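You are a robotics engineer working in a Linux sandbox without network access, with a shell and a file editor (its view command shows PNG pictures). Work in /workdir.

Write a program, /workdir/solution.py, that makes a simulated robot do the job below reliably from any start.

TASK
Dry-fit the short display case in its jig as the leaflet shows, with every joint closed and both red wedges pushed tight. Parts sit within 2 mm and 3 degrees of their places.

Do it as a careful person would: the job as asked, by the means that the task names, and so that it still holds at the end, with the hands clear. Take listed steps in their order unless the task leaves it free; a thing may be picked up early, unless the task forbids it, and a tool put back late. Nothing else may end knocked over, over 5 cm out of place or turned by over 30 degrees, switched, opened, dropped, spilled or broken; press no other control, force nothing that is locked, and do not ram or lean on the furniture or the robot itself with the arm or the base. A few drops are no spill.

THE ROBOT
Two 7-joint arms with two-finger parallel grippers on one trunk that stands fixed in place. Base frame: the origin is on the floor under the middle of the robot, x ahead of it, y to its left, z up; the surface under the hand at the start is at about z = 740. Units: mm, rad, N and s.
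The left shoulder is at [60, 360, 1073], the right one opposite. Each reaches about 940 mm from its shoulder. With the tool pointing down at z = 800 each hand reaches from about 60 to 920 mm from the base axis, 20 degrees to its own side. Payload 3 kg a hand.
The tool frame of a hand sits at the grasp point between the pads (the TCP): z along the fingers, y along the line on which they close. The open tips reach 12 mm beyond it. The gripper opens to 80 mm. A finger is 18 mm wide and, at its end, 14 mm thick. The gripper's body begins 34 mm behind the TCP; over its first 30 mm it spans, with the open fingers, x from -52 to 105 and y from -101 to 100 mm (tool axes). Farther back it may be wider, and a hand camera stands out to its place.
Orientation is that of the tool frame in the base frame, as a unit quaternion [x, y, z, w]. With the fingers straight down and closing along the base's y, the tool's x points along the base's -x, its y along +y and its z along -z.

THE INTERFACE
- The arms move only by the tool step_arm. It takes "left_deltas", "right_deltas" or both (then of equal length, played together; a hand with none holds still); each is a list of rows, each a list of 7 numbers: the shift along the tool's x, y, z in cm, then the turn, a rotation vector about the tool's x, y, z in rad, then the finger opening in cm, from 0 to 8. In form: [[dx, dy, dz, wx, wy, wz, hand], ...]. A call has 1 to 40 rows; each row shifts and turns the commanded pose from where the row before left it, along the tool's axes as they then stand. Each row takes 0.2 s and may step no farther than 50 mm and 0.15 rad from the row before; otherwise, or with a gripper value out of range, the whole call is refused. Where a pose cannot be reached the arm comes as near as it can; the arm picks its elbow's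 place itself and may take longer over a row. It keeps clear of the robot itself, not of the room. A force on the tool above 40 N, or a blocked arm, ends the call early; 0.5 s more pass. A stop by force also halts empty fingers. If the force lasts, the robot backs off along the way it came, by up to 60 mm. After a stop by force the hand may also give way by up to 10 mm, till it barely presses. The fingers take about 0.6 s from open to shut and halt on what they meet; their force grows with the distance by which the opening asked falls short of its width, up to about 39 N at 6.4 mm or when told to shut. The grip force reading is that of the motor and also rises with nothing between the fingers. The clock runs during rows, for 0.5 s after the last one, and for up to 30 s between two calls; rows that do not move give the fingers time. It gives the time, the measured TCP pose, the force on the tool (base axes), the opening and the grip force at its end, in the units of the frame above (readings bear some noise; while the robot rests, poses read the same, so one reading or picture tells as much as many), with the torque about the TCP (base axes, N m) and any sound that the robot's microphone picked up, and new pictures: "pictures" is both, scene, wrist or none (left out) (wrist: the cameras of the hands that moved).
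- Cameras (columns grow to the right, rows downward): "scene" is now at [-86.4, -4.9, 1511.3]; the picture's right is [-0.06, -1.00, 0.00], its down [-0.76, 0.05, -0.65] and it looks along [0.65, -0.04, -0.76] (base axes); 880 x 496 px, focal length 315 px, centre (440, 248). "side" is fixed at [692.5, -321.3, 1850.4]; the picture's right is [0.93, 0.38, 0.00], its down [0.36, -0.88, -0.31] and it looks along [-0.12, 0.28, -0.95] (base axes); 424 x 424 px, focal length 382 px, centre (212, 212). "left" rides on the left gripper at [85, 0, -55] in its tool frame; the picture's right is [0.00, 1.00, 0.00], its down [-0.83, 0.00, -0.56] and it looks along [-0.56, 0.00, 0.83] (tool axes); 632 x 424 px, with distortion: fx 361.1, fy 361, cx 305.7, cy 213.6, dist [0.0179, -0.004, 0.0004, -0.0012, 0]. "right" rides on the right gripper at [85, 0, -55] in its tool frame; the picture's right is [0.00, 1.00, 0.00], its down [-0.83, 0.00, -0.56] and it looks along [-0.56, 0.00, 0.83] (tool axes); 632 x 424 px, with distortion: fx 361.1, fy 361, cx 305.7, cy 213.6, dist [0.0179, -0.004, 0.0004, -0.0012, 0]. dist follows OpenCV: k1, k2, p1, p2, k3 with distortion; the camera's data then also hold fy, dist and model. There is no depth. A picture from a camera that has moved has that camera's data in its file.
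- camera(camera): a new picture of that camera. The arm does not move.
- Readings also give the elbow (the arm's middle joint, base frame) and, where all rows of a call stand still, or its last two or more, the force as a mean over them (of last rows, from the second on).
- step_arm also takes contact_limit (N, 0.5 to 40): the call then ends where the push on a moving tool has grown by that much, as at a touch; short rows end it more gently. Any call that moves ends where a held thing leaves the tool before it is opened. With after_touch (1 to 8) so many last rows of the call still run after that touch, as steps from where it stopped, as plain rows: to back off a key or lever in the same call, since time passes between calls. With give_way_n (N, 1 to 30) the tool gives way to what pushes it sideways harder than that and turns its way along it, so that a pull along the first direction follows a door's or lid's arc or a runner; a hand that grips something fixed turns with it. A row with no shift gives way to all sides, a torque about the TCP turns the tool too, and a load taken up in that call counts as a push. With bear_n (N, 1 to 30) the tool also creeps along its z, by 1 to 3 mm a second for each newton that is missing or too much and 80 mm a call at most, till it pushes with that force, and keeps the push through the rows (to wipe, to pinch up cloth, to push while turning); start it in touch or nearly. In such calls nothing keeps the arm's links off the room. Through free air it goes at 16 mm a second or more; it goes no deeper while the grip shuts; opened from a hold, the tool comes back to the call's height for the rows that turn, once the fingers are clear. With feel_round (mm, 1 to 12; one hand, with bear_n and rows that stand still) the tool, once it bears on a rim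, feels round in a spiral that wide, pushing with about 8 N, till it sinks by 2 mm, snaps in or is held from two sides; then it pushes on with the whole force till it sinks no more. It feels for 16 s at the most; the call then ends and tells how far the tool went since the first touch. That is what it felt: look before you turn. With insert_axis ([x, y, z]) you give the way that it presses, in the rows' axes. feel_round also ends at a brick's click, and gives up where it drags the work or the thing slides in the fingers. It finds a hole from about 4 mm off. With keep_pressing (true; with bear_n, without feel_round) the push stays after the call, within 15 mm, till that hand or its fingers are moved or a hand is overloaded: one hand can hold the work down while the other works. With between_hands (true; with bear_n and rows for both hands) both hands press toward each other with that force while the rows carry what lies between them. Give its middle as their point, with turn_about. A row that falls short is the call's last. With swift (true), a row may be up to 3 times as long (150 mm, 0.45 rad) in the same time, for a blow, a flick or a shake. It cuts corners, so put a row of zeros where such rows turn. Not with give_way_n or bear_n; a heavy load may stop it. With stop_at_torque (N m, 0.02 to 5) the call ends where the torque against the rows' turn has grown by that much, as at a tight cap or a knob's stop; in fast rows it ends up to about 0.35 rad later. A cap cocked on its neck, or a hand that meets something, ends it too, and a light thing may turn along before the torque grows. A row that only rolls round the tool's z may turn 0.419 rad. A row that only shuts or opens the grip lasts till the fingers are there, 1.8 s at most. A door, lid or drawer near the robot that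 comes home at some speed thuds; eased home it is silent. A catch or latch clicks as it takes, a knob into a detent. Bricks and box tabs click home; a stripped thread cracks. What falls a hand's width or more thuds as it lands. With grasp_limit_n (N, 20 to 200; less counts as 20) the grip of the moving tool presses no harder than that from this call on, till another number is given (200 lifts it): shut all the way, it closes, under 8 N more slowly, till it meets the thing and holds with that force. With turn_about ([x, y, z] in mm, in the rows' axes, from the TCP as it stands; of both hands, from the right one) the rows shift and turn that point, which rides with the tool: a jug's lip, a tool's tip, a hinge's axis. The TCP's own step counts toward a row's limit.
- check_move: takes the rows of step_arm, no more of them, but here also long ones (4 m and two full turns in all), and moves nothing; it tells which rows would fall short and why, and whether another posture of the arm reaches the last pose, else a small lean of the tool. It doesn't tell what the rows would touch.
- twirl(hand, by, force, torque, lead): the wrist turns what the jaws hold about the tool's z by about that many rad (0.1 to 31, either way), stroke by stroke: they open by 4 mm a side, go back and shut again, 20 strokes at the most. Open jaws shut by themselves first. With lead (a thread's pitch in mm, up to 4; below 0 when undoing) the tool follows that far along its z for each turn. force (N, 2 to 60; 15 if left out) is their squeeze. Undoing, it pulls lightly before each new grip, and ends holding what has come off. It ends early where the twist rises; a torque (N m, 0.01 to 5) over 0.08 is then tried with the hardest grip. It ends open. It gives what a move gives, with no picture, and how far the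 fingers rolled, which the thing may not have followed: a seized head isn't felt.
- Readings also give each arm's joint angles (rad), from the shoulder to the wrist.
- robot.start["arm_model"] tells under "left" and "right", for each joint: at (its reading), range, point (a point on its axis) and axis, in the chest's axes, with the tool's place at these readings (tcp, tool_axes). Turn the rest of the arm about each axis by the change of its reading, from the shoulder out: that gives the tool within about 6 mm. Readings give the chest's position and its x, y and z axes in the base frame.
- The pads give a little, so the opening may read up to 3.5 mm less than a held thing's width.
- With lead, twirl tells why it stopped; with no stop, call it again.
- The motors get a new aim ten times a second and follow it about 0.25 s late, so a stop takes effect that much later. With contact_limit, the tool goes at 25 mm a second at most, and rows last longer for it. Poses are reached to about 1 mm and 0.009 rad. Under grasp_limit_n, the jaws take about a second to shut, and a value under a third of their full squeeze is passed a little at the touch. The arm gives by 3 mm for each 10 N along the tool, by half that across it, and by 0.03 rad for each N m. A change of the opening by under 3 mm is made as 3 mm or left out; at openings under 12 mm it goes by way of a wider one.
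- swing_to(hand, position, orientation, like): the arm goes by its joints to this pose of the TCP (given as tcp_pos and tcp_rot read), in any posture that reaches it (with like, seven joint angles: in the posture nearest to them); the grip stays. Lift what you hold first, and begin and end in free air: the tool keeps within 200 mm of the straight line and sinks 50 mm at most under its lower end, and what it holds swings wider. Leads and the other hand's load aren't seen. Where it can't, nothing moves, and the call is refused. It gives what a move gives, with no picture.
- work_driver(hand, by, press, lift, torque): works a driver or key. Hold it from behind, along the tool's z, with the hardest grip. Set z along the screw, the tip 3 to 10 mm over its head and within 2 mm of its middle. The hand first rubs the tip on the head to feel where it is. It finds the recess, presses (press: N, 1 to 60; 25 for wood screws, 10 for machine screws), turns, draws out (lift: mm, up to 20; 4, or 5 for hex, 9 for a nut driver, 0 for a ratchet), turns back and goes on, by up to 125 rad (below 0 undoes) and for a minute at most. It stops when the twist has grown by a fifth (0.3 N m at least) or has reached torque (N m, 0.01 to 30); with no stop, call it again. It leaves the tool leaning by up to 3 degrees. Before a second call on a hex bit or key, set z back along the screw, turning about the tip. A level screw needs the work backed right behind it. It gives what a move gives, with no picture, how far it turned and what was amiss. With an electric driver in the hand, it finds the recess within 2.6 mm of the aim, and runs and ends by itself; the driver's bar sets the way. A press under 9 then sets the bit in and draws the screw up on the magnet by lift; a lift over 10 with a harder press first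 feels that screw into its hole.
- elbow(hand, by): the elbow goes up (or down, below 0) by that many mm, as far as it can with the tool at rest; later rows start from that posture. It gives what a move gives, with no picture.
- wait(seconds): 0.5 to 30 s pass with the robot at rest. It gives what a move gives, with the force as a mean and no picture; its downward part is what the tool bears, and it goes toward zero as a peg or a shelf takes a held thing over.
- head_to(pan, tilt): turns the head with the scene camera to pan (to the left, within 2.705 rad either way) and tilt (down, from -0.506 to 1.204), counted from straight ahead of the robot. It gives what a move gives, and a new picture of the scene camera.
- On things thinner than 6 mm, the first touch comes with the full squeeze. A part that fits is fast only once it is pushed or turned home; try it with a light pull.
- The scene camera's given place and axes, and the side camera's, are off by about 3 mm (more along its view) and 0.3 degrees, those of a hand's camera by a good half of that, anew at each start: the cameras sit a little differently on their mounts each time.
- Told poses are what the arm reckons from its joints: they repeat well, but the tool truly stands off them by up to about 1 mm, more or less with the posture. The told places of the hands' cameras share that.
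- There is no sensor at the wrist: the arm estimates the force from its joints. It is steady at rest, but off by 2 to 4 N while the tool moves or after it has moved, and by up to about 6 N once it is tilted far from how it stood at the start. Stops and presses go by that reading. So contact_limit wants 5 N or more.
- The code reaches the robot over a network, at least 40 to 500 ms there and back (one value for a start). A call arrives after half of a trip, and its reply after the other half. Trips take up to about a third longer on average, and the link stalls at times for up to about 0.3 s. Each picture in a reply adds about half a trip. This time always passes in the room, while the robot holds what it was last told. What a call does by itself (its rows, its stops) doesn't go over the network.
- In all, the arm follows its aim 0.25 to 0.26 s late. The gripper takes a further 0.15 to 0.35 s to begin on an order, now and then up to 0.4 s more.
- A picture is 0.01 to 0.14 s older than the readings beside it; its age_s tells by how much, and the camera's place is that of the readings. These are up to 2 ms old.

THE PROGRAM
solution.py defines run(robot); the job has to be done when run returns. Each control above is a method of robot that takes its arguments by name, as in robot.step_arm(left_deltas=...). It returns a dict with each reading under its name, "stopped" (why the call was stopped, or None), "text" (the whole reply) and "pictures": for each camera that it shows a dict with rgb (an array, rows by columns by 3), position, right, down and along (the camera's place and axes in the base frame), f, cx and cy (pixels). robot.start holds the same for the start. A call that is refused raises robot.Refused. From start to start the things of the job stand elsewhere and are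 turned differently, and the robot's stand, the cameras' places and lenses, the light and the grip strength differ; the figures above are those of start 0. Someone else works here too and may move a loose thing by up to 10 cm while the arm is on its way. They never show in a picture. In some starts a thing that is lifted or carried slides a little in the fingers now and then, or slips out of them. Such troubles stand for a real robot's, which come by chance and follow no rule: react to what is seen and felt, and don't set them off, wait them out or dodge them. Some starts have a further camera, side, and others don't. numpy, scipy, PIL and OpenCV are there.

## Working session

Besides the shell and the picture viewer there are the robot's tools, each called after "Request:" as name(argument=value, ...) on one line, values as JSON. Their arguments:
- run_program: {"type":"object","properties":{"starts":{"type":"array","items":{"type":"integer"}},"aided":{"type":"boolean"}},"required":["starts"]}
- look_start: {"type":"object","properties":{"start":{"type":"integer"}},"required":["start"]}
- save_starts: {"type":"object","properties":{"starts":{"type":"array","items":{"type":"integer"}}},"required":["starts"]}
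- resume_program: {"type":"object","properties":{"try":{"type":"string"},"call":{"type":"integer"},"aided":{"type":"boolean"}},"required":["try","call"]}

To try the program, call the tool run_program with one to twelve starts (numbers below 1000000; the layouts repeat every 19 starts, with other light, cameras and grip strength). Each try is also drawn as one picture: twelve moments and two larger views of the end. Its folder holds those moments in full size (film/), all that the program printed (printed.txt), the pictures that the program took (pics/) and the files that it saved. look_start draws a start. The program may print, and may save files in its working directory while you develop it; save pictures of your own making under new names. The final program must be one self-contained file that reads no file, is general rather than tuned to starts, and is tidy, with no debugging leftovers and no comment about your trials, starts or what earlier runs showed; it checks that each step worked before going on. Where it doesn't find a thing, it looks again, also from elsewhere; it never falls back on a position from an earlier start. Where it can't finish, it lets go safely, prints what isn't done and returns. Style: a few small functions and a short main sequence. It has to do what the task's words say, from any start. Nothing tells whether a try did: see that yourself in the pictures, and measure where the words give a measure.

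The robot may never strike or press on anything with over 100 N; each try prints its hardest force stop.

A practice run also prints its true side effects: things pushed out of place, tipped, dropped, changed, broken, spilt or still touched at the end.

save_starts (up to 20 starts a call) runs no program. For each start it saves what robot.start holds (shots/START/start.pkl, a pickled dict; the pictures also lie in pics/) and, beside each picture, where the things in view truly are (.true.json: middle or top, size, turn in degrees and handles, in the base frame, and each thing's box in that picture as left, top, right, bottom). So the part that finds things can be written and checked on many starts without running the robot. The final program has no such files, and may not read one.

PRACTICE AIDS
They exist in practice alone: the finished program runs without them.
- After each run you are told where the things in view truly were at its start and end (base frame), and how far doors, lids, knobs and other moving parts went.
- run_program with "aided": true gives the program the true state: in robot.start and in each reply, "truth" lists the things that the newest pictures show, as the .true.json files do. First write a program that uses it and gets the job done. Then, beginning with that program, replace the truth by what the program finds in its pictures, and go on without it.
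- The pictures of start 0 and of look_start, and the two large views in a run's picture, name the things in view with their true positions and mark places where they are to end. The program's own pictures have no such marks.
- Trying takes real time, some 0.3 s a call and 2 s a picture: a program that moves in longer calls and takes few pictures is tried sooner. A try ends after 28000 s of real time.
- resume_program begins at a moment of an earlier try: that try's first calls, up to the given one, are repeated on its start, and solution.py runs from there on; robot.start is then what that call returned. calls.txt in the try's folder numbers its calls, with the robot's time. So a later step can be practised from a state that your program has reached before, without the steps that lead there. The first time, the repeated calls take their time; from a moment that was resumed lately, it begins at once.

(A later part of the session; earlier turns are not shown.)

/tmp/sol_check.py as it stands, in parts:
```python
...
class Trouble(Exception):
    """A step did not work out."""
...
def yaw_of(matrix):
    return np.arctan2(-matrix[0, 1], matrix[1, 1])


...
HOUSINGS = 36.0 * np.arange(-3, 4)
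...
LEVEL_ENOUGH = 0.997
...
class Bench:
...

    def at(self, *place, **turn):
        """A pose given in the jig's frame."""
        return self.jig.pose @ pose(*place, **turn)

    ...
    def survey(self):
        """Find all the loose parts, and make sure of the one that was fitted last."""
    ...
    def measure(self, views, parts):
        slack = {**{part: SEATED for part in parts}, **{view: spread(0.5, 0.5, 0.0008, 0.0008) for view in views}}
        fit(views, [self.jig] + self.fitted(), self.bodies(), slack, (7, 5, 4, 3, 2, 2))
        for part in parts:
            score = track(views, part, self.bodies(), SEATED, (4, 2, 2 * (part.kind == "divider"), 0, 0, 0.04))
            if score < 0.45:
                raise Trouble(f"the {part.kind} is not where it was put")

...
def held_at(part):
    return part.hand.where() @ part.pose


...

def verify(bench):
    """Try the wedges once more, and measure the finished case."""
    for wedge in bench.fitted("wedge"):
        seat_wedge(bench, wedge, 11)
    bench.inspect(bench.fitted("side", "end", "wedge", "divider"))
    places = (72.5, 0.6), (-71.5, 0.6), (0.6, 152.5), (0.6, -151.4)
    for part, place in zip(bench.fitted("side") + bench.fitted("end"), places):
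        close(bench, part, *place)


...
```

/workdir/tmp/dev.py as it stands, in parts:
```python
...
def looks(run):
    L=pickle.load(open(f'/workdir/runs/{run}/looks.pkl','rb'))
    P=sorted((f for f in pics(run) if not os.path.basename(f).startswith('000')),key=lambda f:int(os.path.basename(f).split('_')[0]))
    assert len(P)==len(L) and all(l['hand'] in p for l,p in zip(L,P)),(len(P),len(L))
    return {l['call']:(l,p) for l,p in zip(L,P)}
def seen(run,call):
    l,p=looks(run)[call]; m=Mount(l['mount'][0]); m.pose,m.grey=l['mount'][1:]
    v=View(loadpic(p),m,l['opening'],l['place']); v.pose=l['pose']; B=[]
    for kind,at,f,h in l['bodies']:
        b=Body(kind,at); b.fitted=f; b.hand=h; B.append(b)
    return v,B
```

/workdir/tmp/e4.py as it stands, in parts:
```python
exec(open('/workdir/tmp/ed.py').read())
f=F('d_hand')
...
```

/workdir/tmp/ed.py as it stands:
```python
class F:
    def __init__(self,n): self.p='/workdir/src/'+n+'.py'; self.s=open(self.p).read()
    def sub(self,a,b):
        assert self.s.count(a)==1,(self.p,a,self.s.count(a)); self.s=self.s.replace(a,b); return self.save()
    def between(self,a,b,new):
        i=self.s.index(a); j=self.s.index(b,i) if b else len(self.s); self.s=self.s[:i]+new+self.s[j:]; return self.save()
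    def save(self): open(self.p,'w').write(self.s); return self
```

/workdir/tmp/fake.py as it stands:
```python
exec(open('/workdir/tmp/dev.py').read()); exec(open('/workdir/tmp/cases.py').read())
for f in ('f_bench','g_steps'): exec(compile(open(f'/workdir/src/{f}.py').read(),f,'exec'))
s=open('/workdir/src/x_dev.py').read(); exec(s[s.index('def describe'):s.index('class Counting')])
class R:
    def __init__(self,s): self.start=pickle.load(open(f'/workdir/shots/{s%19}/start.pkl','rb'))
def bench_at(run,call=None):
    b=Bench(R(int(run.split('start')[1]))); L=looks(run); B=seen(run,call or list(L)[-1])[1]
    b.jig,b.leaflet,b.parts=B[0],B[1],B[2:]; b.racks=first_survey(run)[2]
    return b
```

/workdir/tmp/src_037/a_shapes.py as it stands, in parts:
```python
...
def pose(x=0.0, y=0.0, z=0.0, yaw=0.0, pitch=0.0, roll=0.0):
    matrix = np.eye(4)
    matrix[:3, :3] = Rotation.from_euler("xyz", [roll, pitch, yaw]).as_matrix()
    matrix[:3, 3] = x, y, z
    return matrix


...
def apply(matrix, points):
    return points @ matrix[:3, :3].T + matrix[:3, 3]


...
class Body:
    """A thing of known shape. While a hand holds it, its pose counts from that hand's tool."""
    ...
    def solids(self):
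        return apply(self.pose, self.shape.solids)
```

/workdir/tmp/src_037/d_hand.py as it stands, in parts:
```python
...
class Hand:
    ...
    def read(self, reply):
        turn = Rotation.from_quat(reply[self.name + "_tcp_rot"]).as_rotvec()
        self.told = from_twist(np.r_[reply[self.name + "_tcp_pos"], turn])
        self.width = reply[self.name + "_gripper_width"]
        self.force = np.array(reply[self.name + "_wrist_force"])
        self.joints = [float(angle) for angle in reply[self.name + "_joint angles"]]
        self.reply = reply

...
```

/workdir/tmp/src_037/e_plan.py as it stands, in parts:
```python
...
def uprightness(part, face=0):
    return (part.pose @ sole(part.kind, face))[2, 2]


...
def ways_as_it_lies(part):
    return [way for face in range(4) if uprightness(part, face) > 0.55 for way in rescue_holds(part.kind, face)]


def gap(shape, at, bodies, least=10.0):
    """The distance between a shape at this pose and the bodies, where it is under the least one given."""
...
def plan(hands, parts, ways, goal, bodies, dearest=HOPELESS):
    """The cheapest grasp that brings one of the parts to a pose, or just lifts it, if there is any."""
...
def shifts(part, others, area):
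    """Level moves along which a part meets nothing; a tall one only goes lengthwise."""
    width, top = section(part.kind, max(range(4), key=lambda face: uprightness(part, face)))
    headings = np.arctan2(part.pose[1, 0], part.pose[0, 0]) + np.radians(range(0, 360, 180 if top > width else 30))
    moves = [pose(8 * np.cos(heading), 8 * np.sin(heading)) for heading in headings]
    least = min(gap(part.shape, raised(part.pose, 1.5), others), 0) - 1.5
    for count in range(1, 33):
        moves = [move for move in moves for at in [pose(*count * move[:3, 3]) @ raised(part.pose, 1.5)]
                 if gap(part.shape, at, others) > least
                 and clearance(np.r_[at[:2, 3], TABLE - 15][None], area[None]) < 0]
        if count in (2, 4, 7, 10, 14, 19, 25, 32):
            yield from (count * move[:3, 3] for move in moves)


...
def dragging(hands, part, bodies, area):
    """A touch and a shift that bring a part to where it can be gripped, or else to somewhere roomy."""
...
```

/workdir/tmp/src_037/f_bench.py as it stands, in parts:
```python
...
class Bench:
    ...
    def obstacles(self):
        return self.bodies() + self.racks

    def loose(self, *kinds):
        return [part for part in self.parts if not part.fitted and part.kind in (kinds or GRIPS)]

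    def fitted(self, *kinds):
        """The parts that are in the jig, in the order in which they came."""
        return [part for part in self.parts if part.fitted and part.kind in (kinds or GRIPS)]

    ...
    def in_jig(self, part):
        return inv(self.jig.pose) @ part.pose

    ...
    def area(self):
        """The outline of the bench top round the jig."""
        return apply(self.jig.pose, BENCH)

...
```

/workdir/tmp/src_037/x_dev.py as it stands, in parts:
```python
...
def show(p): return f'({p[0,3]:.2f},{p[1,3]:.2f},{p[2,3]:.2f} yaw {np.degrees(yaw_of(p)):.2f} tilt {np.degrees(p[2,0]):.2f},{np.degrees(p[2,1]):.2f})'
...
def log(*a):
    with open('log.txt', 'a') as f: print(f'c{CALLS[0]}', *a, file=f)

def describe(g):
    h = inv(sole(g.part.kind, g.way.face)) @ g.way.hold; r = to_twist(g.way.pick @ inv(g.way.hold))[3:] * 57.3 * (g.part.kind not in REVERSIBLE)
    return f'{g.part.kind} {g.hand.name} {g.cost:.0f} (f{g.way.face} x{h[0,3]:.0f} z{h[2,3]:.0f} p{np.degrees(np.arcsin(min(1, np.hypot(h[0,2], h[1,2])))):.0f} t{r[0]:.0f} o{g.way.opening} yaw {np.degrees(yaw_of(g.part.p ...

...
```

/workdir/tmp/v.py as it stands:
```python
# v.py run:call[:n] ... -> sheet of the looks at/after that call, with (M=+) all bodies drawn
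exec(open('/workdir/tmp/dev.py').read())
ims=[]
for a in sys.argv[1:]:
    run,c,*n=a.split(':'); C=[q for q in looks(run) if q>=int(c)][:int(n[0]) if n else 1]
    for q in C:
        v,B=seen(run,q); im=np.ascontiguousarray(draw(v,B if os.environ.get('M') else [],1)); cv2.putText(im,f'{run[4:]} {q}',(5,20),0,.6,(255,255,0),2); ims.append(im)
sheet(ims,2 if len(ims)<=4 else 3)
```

```bash
cd /workdir && python - <<'EOF'
exec(open('tmp/ed.py').read())
F('e_plan').sub('180 if top > width else 30','180 if top > 1.8 * width else 30')
EOF
cat > tmp/t115.py <<'EOF'
exec(open('/workdir/tmp/fake.py').read())
run='037_start115'; L=list(looks(run))
for c in (485,501,529,548,576,611,676):
    call=[q for q in L if q>c][0]
    b=bench_at(run,call)
    txt=[l for l in open(f'runs/{run}/log.txt') if l.startswith(f'c{c} drag wedge')][0]
    w=[p for p in b.loose('wedge') if p.pose[2,3]>750][0]
    x,y=map(float,re.search(r'\(([-\d.]+),([-\d.]+),',txt).groups()); w.pose=w.pose.copy(); w.pose[:2,3]=x,y
    face=max(range(4),key=lambda f:uprightness(w,f))
    t=time.time(); others=[o for o in b.obstacles() if o is not w]
    print(c,'face',face,round(uprightness(w,face),3),'gap to side',round(gap(w.shape,w.pose,b.fitted('side'),50),1),'middle',apply(b.in_jig(w),w.shape.middle),'top',w.solids()[...,2].max().round(1))
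    touch,shift=dragging(b.hands,w,b.obstacles(),b.area())
    g=plan(b.hands,[Body('wedge',pose(*shift)@w.pose)],ways_as_it_lies(w),None,others)
    print('    ',touch.ahead,touch.cost,shift,g and describe(g),round(time.time()-t,1),flush=True)
EOF
python tmp/t115.py; python tmp/v.py 037_start115:545:4 >/dev/null 2>&1; M=1 python tmp/v.py 037_start115:538:4 2>&1 | tail -2
```

```text
485 face 3 0.998 gap to side 1.6 middle [-100.75  -19.9    15.97] top 794.1
     None 40.0 [-10.28  12.26   0.  ] wedge left 31 (f3 x-33 z47 p0 t0 o34 yaw -80) 25.0
501 face 3 0.997 gap to side 5.2 middle [-105.08   11.29   16.06] top 794.3
     [-0.18  0.98  0.  ] 18.0 [-2.81 15.75  0.  ] wedge left 51 (f3 x-33 z47 p0 t0 o28 yaw -80) 9.8
529 face 1 0.998 gap to side 7.3 middle [-104.98   29.52   21.51] top 794.3
     None 40.0 [-15.86  -2.09   0.  ] wedge left 6 (f1 x0 z35 p0 t0 o34 yaw -83) 28.9
548 face 1 0.998 gap to side 0.6 middle [-97.56 -27.64  21.51] top 794.3
     None 40.0 [-2.09 15.86  0.  ] None 60.2
576 face 1 0.998 gap to side -0.1 middle [-97.09 -22.96  21.51] top 794.3
     None 40.0 [-19.7   25.22   0.  ] wedge left 18 (f1 x0 z46 p0 t0 o34 yaw -82) 35.2
611 face 1 0.998 gap to side 1.9 middle [-99.22  10.99  21.51] top 794.3
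     None 40.0 [-9.88 12.59  0.  ] wedge left 51 (f1 x-33 z46 p0 t0 o28 yaw -82) 28.7
676 face 1 0.998 gap to side -0.5 middle [-96.85  -3.66  21.51] top 794.3
     None 40.0 [-14.86   5.93   0.  ] wedge left 44 (f1 x-16 z46 p0 t0 o28 yaw -82) 27.3
```

View /workdir/tmp/a.png

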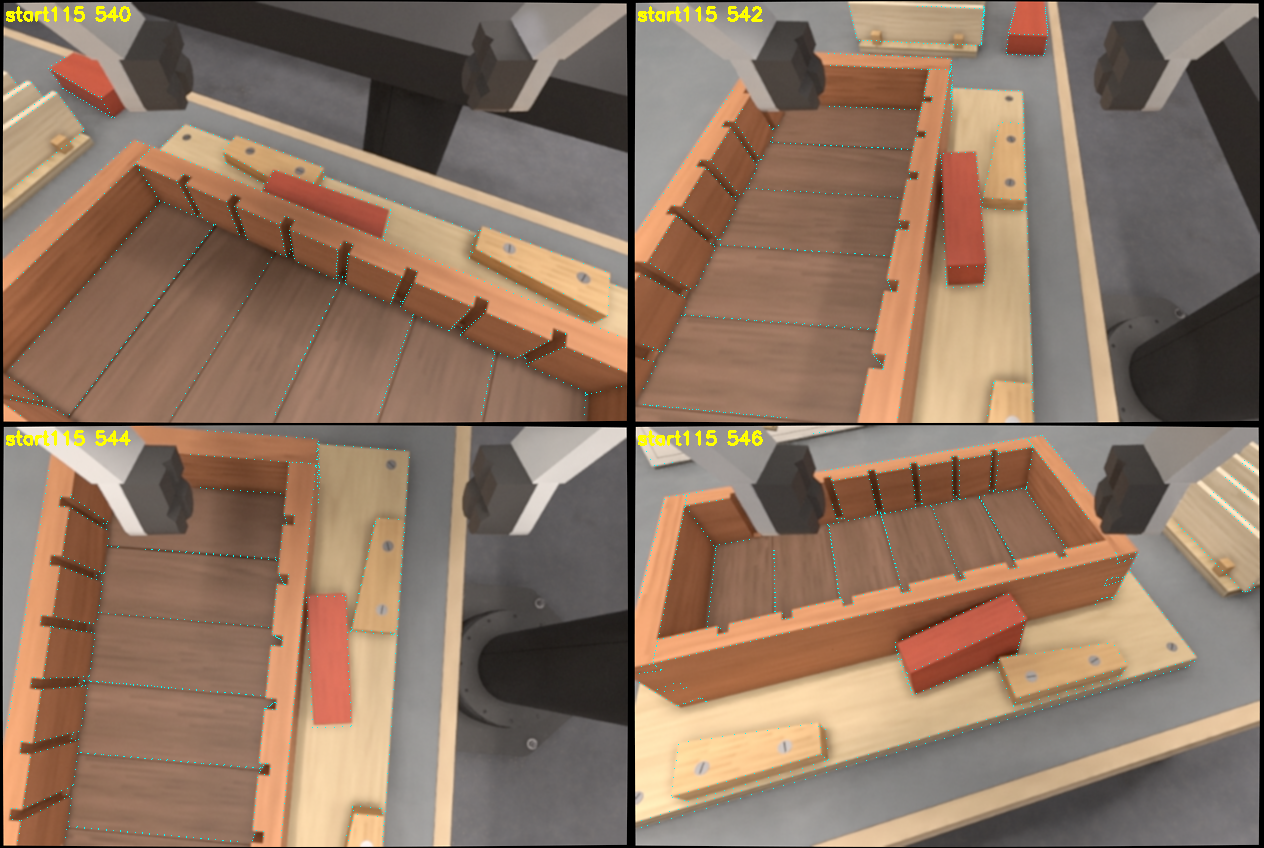

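```bash
cd /workdir && grep -n "def measure" -A11 src/f_bench.py; grep -n "def let_go" -A8 src/f_bench.py; grep -n "def assemble" -A14 src/g_steps.py
```

```text
201:    def measure(self, views, parts):
202-        slack = {**{part: SEATED for part in parts}, **{view: spread(0.5, 0.5, 0.0008, 0.0008) for view in views}}
203-        fit(views, [self.jig] + self.fitted(), self.bodies(), slack, (7, 5, 4, 3, 2, 2))
204-        for part in parts:
205-            score = track(views, part, self.bodies(), SEATED, (4, 2, 2 * (part.kind == "divider"), 0, 0, 0.04))
206-            log("  measured", part.kind, show(self.in_jig(part)), round(score, 2))
207-            if score < 0.45:
208-                raise Trouble(f"the {part.kind} is not where it was put")
209-
210-    def overlook(self, hand, parts):
211-        """Two pictures of these parts in the jig."""
212-        y = np.mean([self.place(part)[1] for part in parts]).clip(-100, 100)
335:def let_go(bench, part, fitted=True):
336-    hand = part.hand
337-    part.pose, part.hand, part.fitted = held_at(part), None, fitted
338-    bench.parts.append(bench.parts.pop(bench.parts.index(part)))
339-    hand.grip(round(part.way.width + 8))
340-    hand.go(raised(hand.where(), 35), step=10)
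341-
342-
343-def put_aside(bench, part, at):
263:def assemble(bench):
264-    """Look at the table, and go on with the leaflet; the last part is seated again unless a stray one is in the way."""
265-    bench.survey()
266-    bench.done = min(bench.done, len(bench.fitted()) if strays(bench) else max(len(bench.fitted()) - 1, 0))
267-    for step in STEPS[bench.done:]:
268-        log("==", bench.done, step.name, "t =", max(hand.reply["t"] for hand in bench.hands))
269-        if len(bench.fitted()) == bench.done:
270-            step.lay(bench)
271-        step.seat(bench, bench.fitted()[-1])
272-        bench.done += 1
273-    verify(bench)
274-
275-
276-def withdraw(bench):
277-    """End with the hands empty and clear of the work."""
```

```bash
cd /workdir && python - <<'EOF'
exec(open('tmp/ed.py').read())
f=F('f_bench')
f.sub('''    def measure(self, views, parts):
        slack''','''    def measure(self, views, parts):
        """Fit these parts to the views. They stand level, and their tops show best where they are."""
        slack''')
f.sub('''                raise Trouble(f"the {part.kind} is not where it was put")
''','''                raise Trouble(f"the {part.kind} is not where it was put")
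            top = part.shape.high * [0, 0, 1]
            part.pose = pose(*apply(part.pose, top) - top, yaw_of(part.pose))
''')
f.sub('''    def at(self, *place, **turn):''','''    def note(self, part, at, fitted):
        """Keep in mind that a part has come to rest at this pose."""
        part.pose, part.hand, part.fitted = at, None, fitted
        self.parts.append(self.parts.pop(self.parts.index(part)))

    def at(self, *place, **turn):''')
f.sub('''    part.pose, part.hand, part.fitted = held_at(part), None, fitted
    bench.parts.append(bench.parts.pop(bench.parts.index(part)))
''','''    bench.note(part, held_at(part), fitted)
''')
g=F('g_steps')
g.sub('''def verify(bench):''','''def note_housed(bench):
    """A divider that has dropped into the next housings counts as fitted."""
    for part in bench.loose("divider"):
        slot = 0.5, HOUSINGS[len(bench.fitted("divider"))], 12
        if uprightness(part) > LEVEL_ENOUGH and (abs(bench.in_jig(part)[:3, 3] - slot) < (12, 3, 5)).all():
            bench.note(part, bench.at(*slot), True)


def verify(bench):''')
g.sub('''    bench.survey()
    bench.done = min(''','''    bench.survey()
    note_housed(bench)
    bench.done = min(''')
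EOF
cat > tmp/t106.py <<'EOF'
exec(open('/workdir/tmp/fake.py').read())
run='037_start106'; L=list(looks(run)); prev=None
for c in (753,775,801,825,849,873,928,995,1013):
    calls=[q for q in L if q<=c][-2:]
    b=bench_at(run,calls[-1]); V=[seen(run,q)[0] for q in calls]
    near=b.fitted('side')[1]
    if prev is not None: near.pose=prev
    log=lambda *a: None
    b.measure(V,b.fitted('side')); prev=near.pose
    print(c,show(b.in_jig(near)),show(b.in_jig(b.fitted('side')[0])))
run='037_start110'; b=bench_at(run,717 if 717 in looks(run) else [q for q in looks(run) if q>715][0])
print(len(b.fitted('divider')),[show(b.in_jig(p)) for p in b.loose('divider')]); note_housed(b); print(len(b.fitted('divider')),show(b.in_jig(b.fitted()[-1])))
V=[seen(run,q)[0] for q in [q for q in looks(run) if q<=721][-2:]]
log=print; b.measure(V,b.fitted('side','wedge')+b.fitted()[-1:])
EOF
python tmp/t106.py; python tidy.py /tmp/sol_check.py
```

```text
753 (-71.25,0.52,0.11 yaw 90.09 tilt 0.01,0.00) (72.55,0.59,-0.28 yaw -89.80 tilt -0.01,-0.00)
775 (-71.34,0.50,0.11 yaw 90.01 tilt 0.01,0.00) (72.41,0.59,-0.42 yaw -89.95 tilt -0.01,-0.00)
801 (-71.33,0.59,-0.02 yaw 89.96 tilt 0.01,0.00) (72.43,0.56,-0.53 yaw -89.96 tilt -0.01,-0.00)
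825 (-71.60,0.40,-0.10 yaw 89.99 tilt 0.01,0.00) (72.51,0.60,-0.69 yaw -89.98 tilt -0.01,-0.00)
849 (-71.36,0.53,-0.05 yaw 90.00 tilt 0.01,0.00) (72.44,0.64,-0.65 yaw -90.01 tilt -0.01,-0.00)
873 (-71.38,0.62,0.05 yaw 89.99 tilt 0.01,0.00) (72.49,0.71,-0.74 yaw -90.05 tilt -0.01,-0.00)
928 (-71.34,0.75,0.12 yaw 89.98 tilt 0.01,0.00) (72.47,0.75,-0.68 yaw -90.06 tilt -0.01,-0.00)
995 (-71.56,0.60,0.05 yaw 90.00 tilt 0.01,0.00) (72.39,0.70,-0.70 yaw -90.09 tilt -0.01,-0.00)
1013 (-71.57,0.56,-0.13 yaw 90.01 tilt 0.01,0.00) (72.66,0.71,-0.85 yaw -90.11 tilt -0.01,-0.00)
3 ['(-35.39,-474.22,-3.49 yaw 2.68 tilt -0.00,0.01)', '(-36.67,-444.14,-3.16 yaw 2.74 tilt -0.01,-0.02)', '(-38.21,-414.13,-3.16 yaw 2.75 tilt -0.01,0.02)', '(6.16,0.67,12.08 yaw -179.89 tilt 0.00,-0.01)']
4 (0.50,0.00,12.00 yaw 0.00 tilt -0.00,0.00)
  measured side (72.47,0.56,-0.07 yaw -90.02 tilt -0.01,0.11) 0.87
  measured side (-71.46,0.63,0.28 yaw 90.00 tilt 0.03,-0.02) 0.92
  measured wedge (-100.51,114.56,-0.70 yaw -89.94 tilt 0.20,0.51) 0.98
  measured wedge (-100.56,-85.07,-0.94 yaw -90.14 tilt -0.25,0.36) 1.0
  measured divider (-5.25,0.23,12.21 yaw 0.09 tilt 0.04,-0.26) 0.98
long push 26
unused def run
wide 1092     headings = np.arctan2(part.pose[1, 0], part.pose[0, 0]) + np.radians(range(0, 360, 180 if top > 1.8 * width else 30))
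1933 lines
```

```bash
cd /workdir && python - <<'EOF'
exec(open('tmp/ed.py').read())
F('e_plan').sub('''    headings = np.arctan2(part.pose[1, 0], part.pose[0, 0]) + np.radians(range(0, 360, 180 if top > 1.8 * width else 30))
''','''    turns = np.radians(range(0, 360, 180 if top > 1.8 * width else 30))
    headings = np.arctan2(part.pose[1, 0], part.pose[0, 0]) + turns
''')
EOF
python tidy.py solution.py && cp -r src tmp/src_038 && cp solution.py tmp/solution_038.py && grep -n "log(\|pickle\|open(\|DROPS" solution.py; python -m pyflakes solution.py
```

```text
long push 26
unused def run
1934 lines
285:        profile = np.log(self.sample(strips, self.image).mean(2).clip(0) + 25)
382:    red, green, blue = cv2.split(np.log(view.image.clip(2) / view.mount.grey))
602:        image = np.log(self.view.image.clip(0) + 25)
python3.13: No module named pyflakes
```

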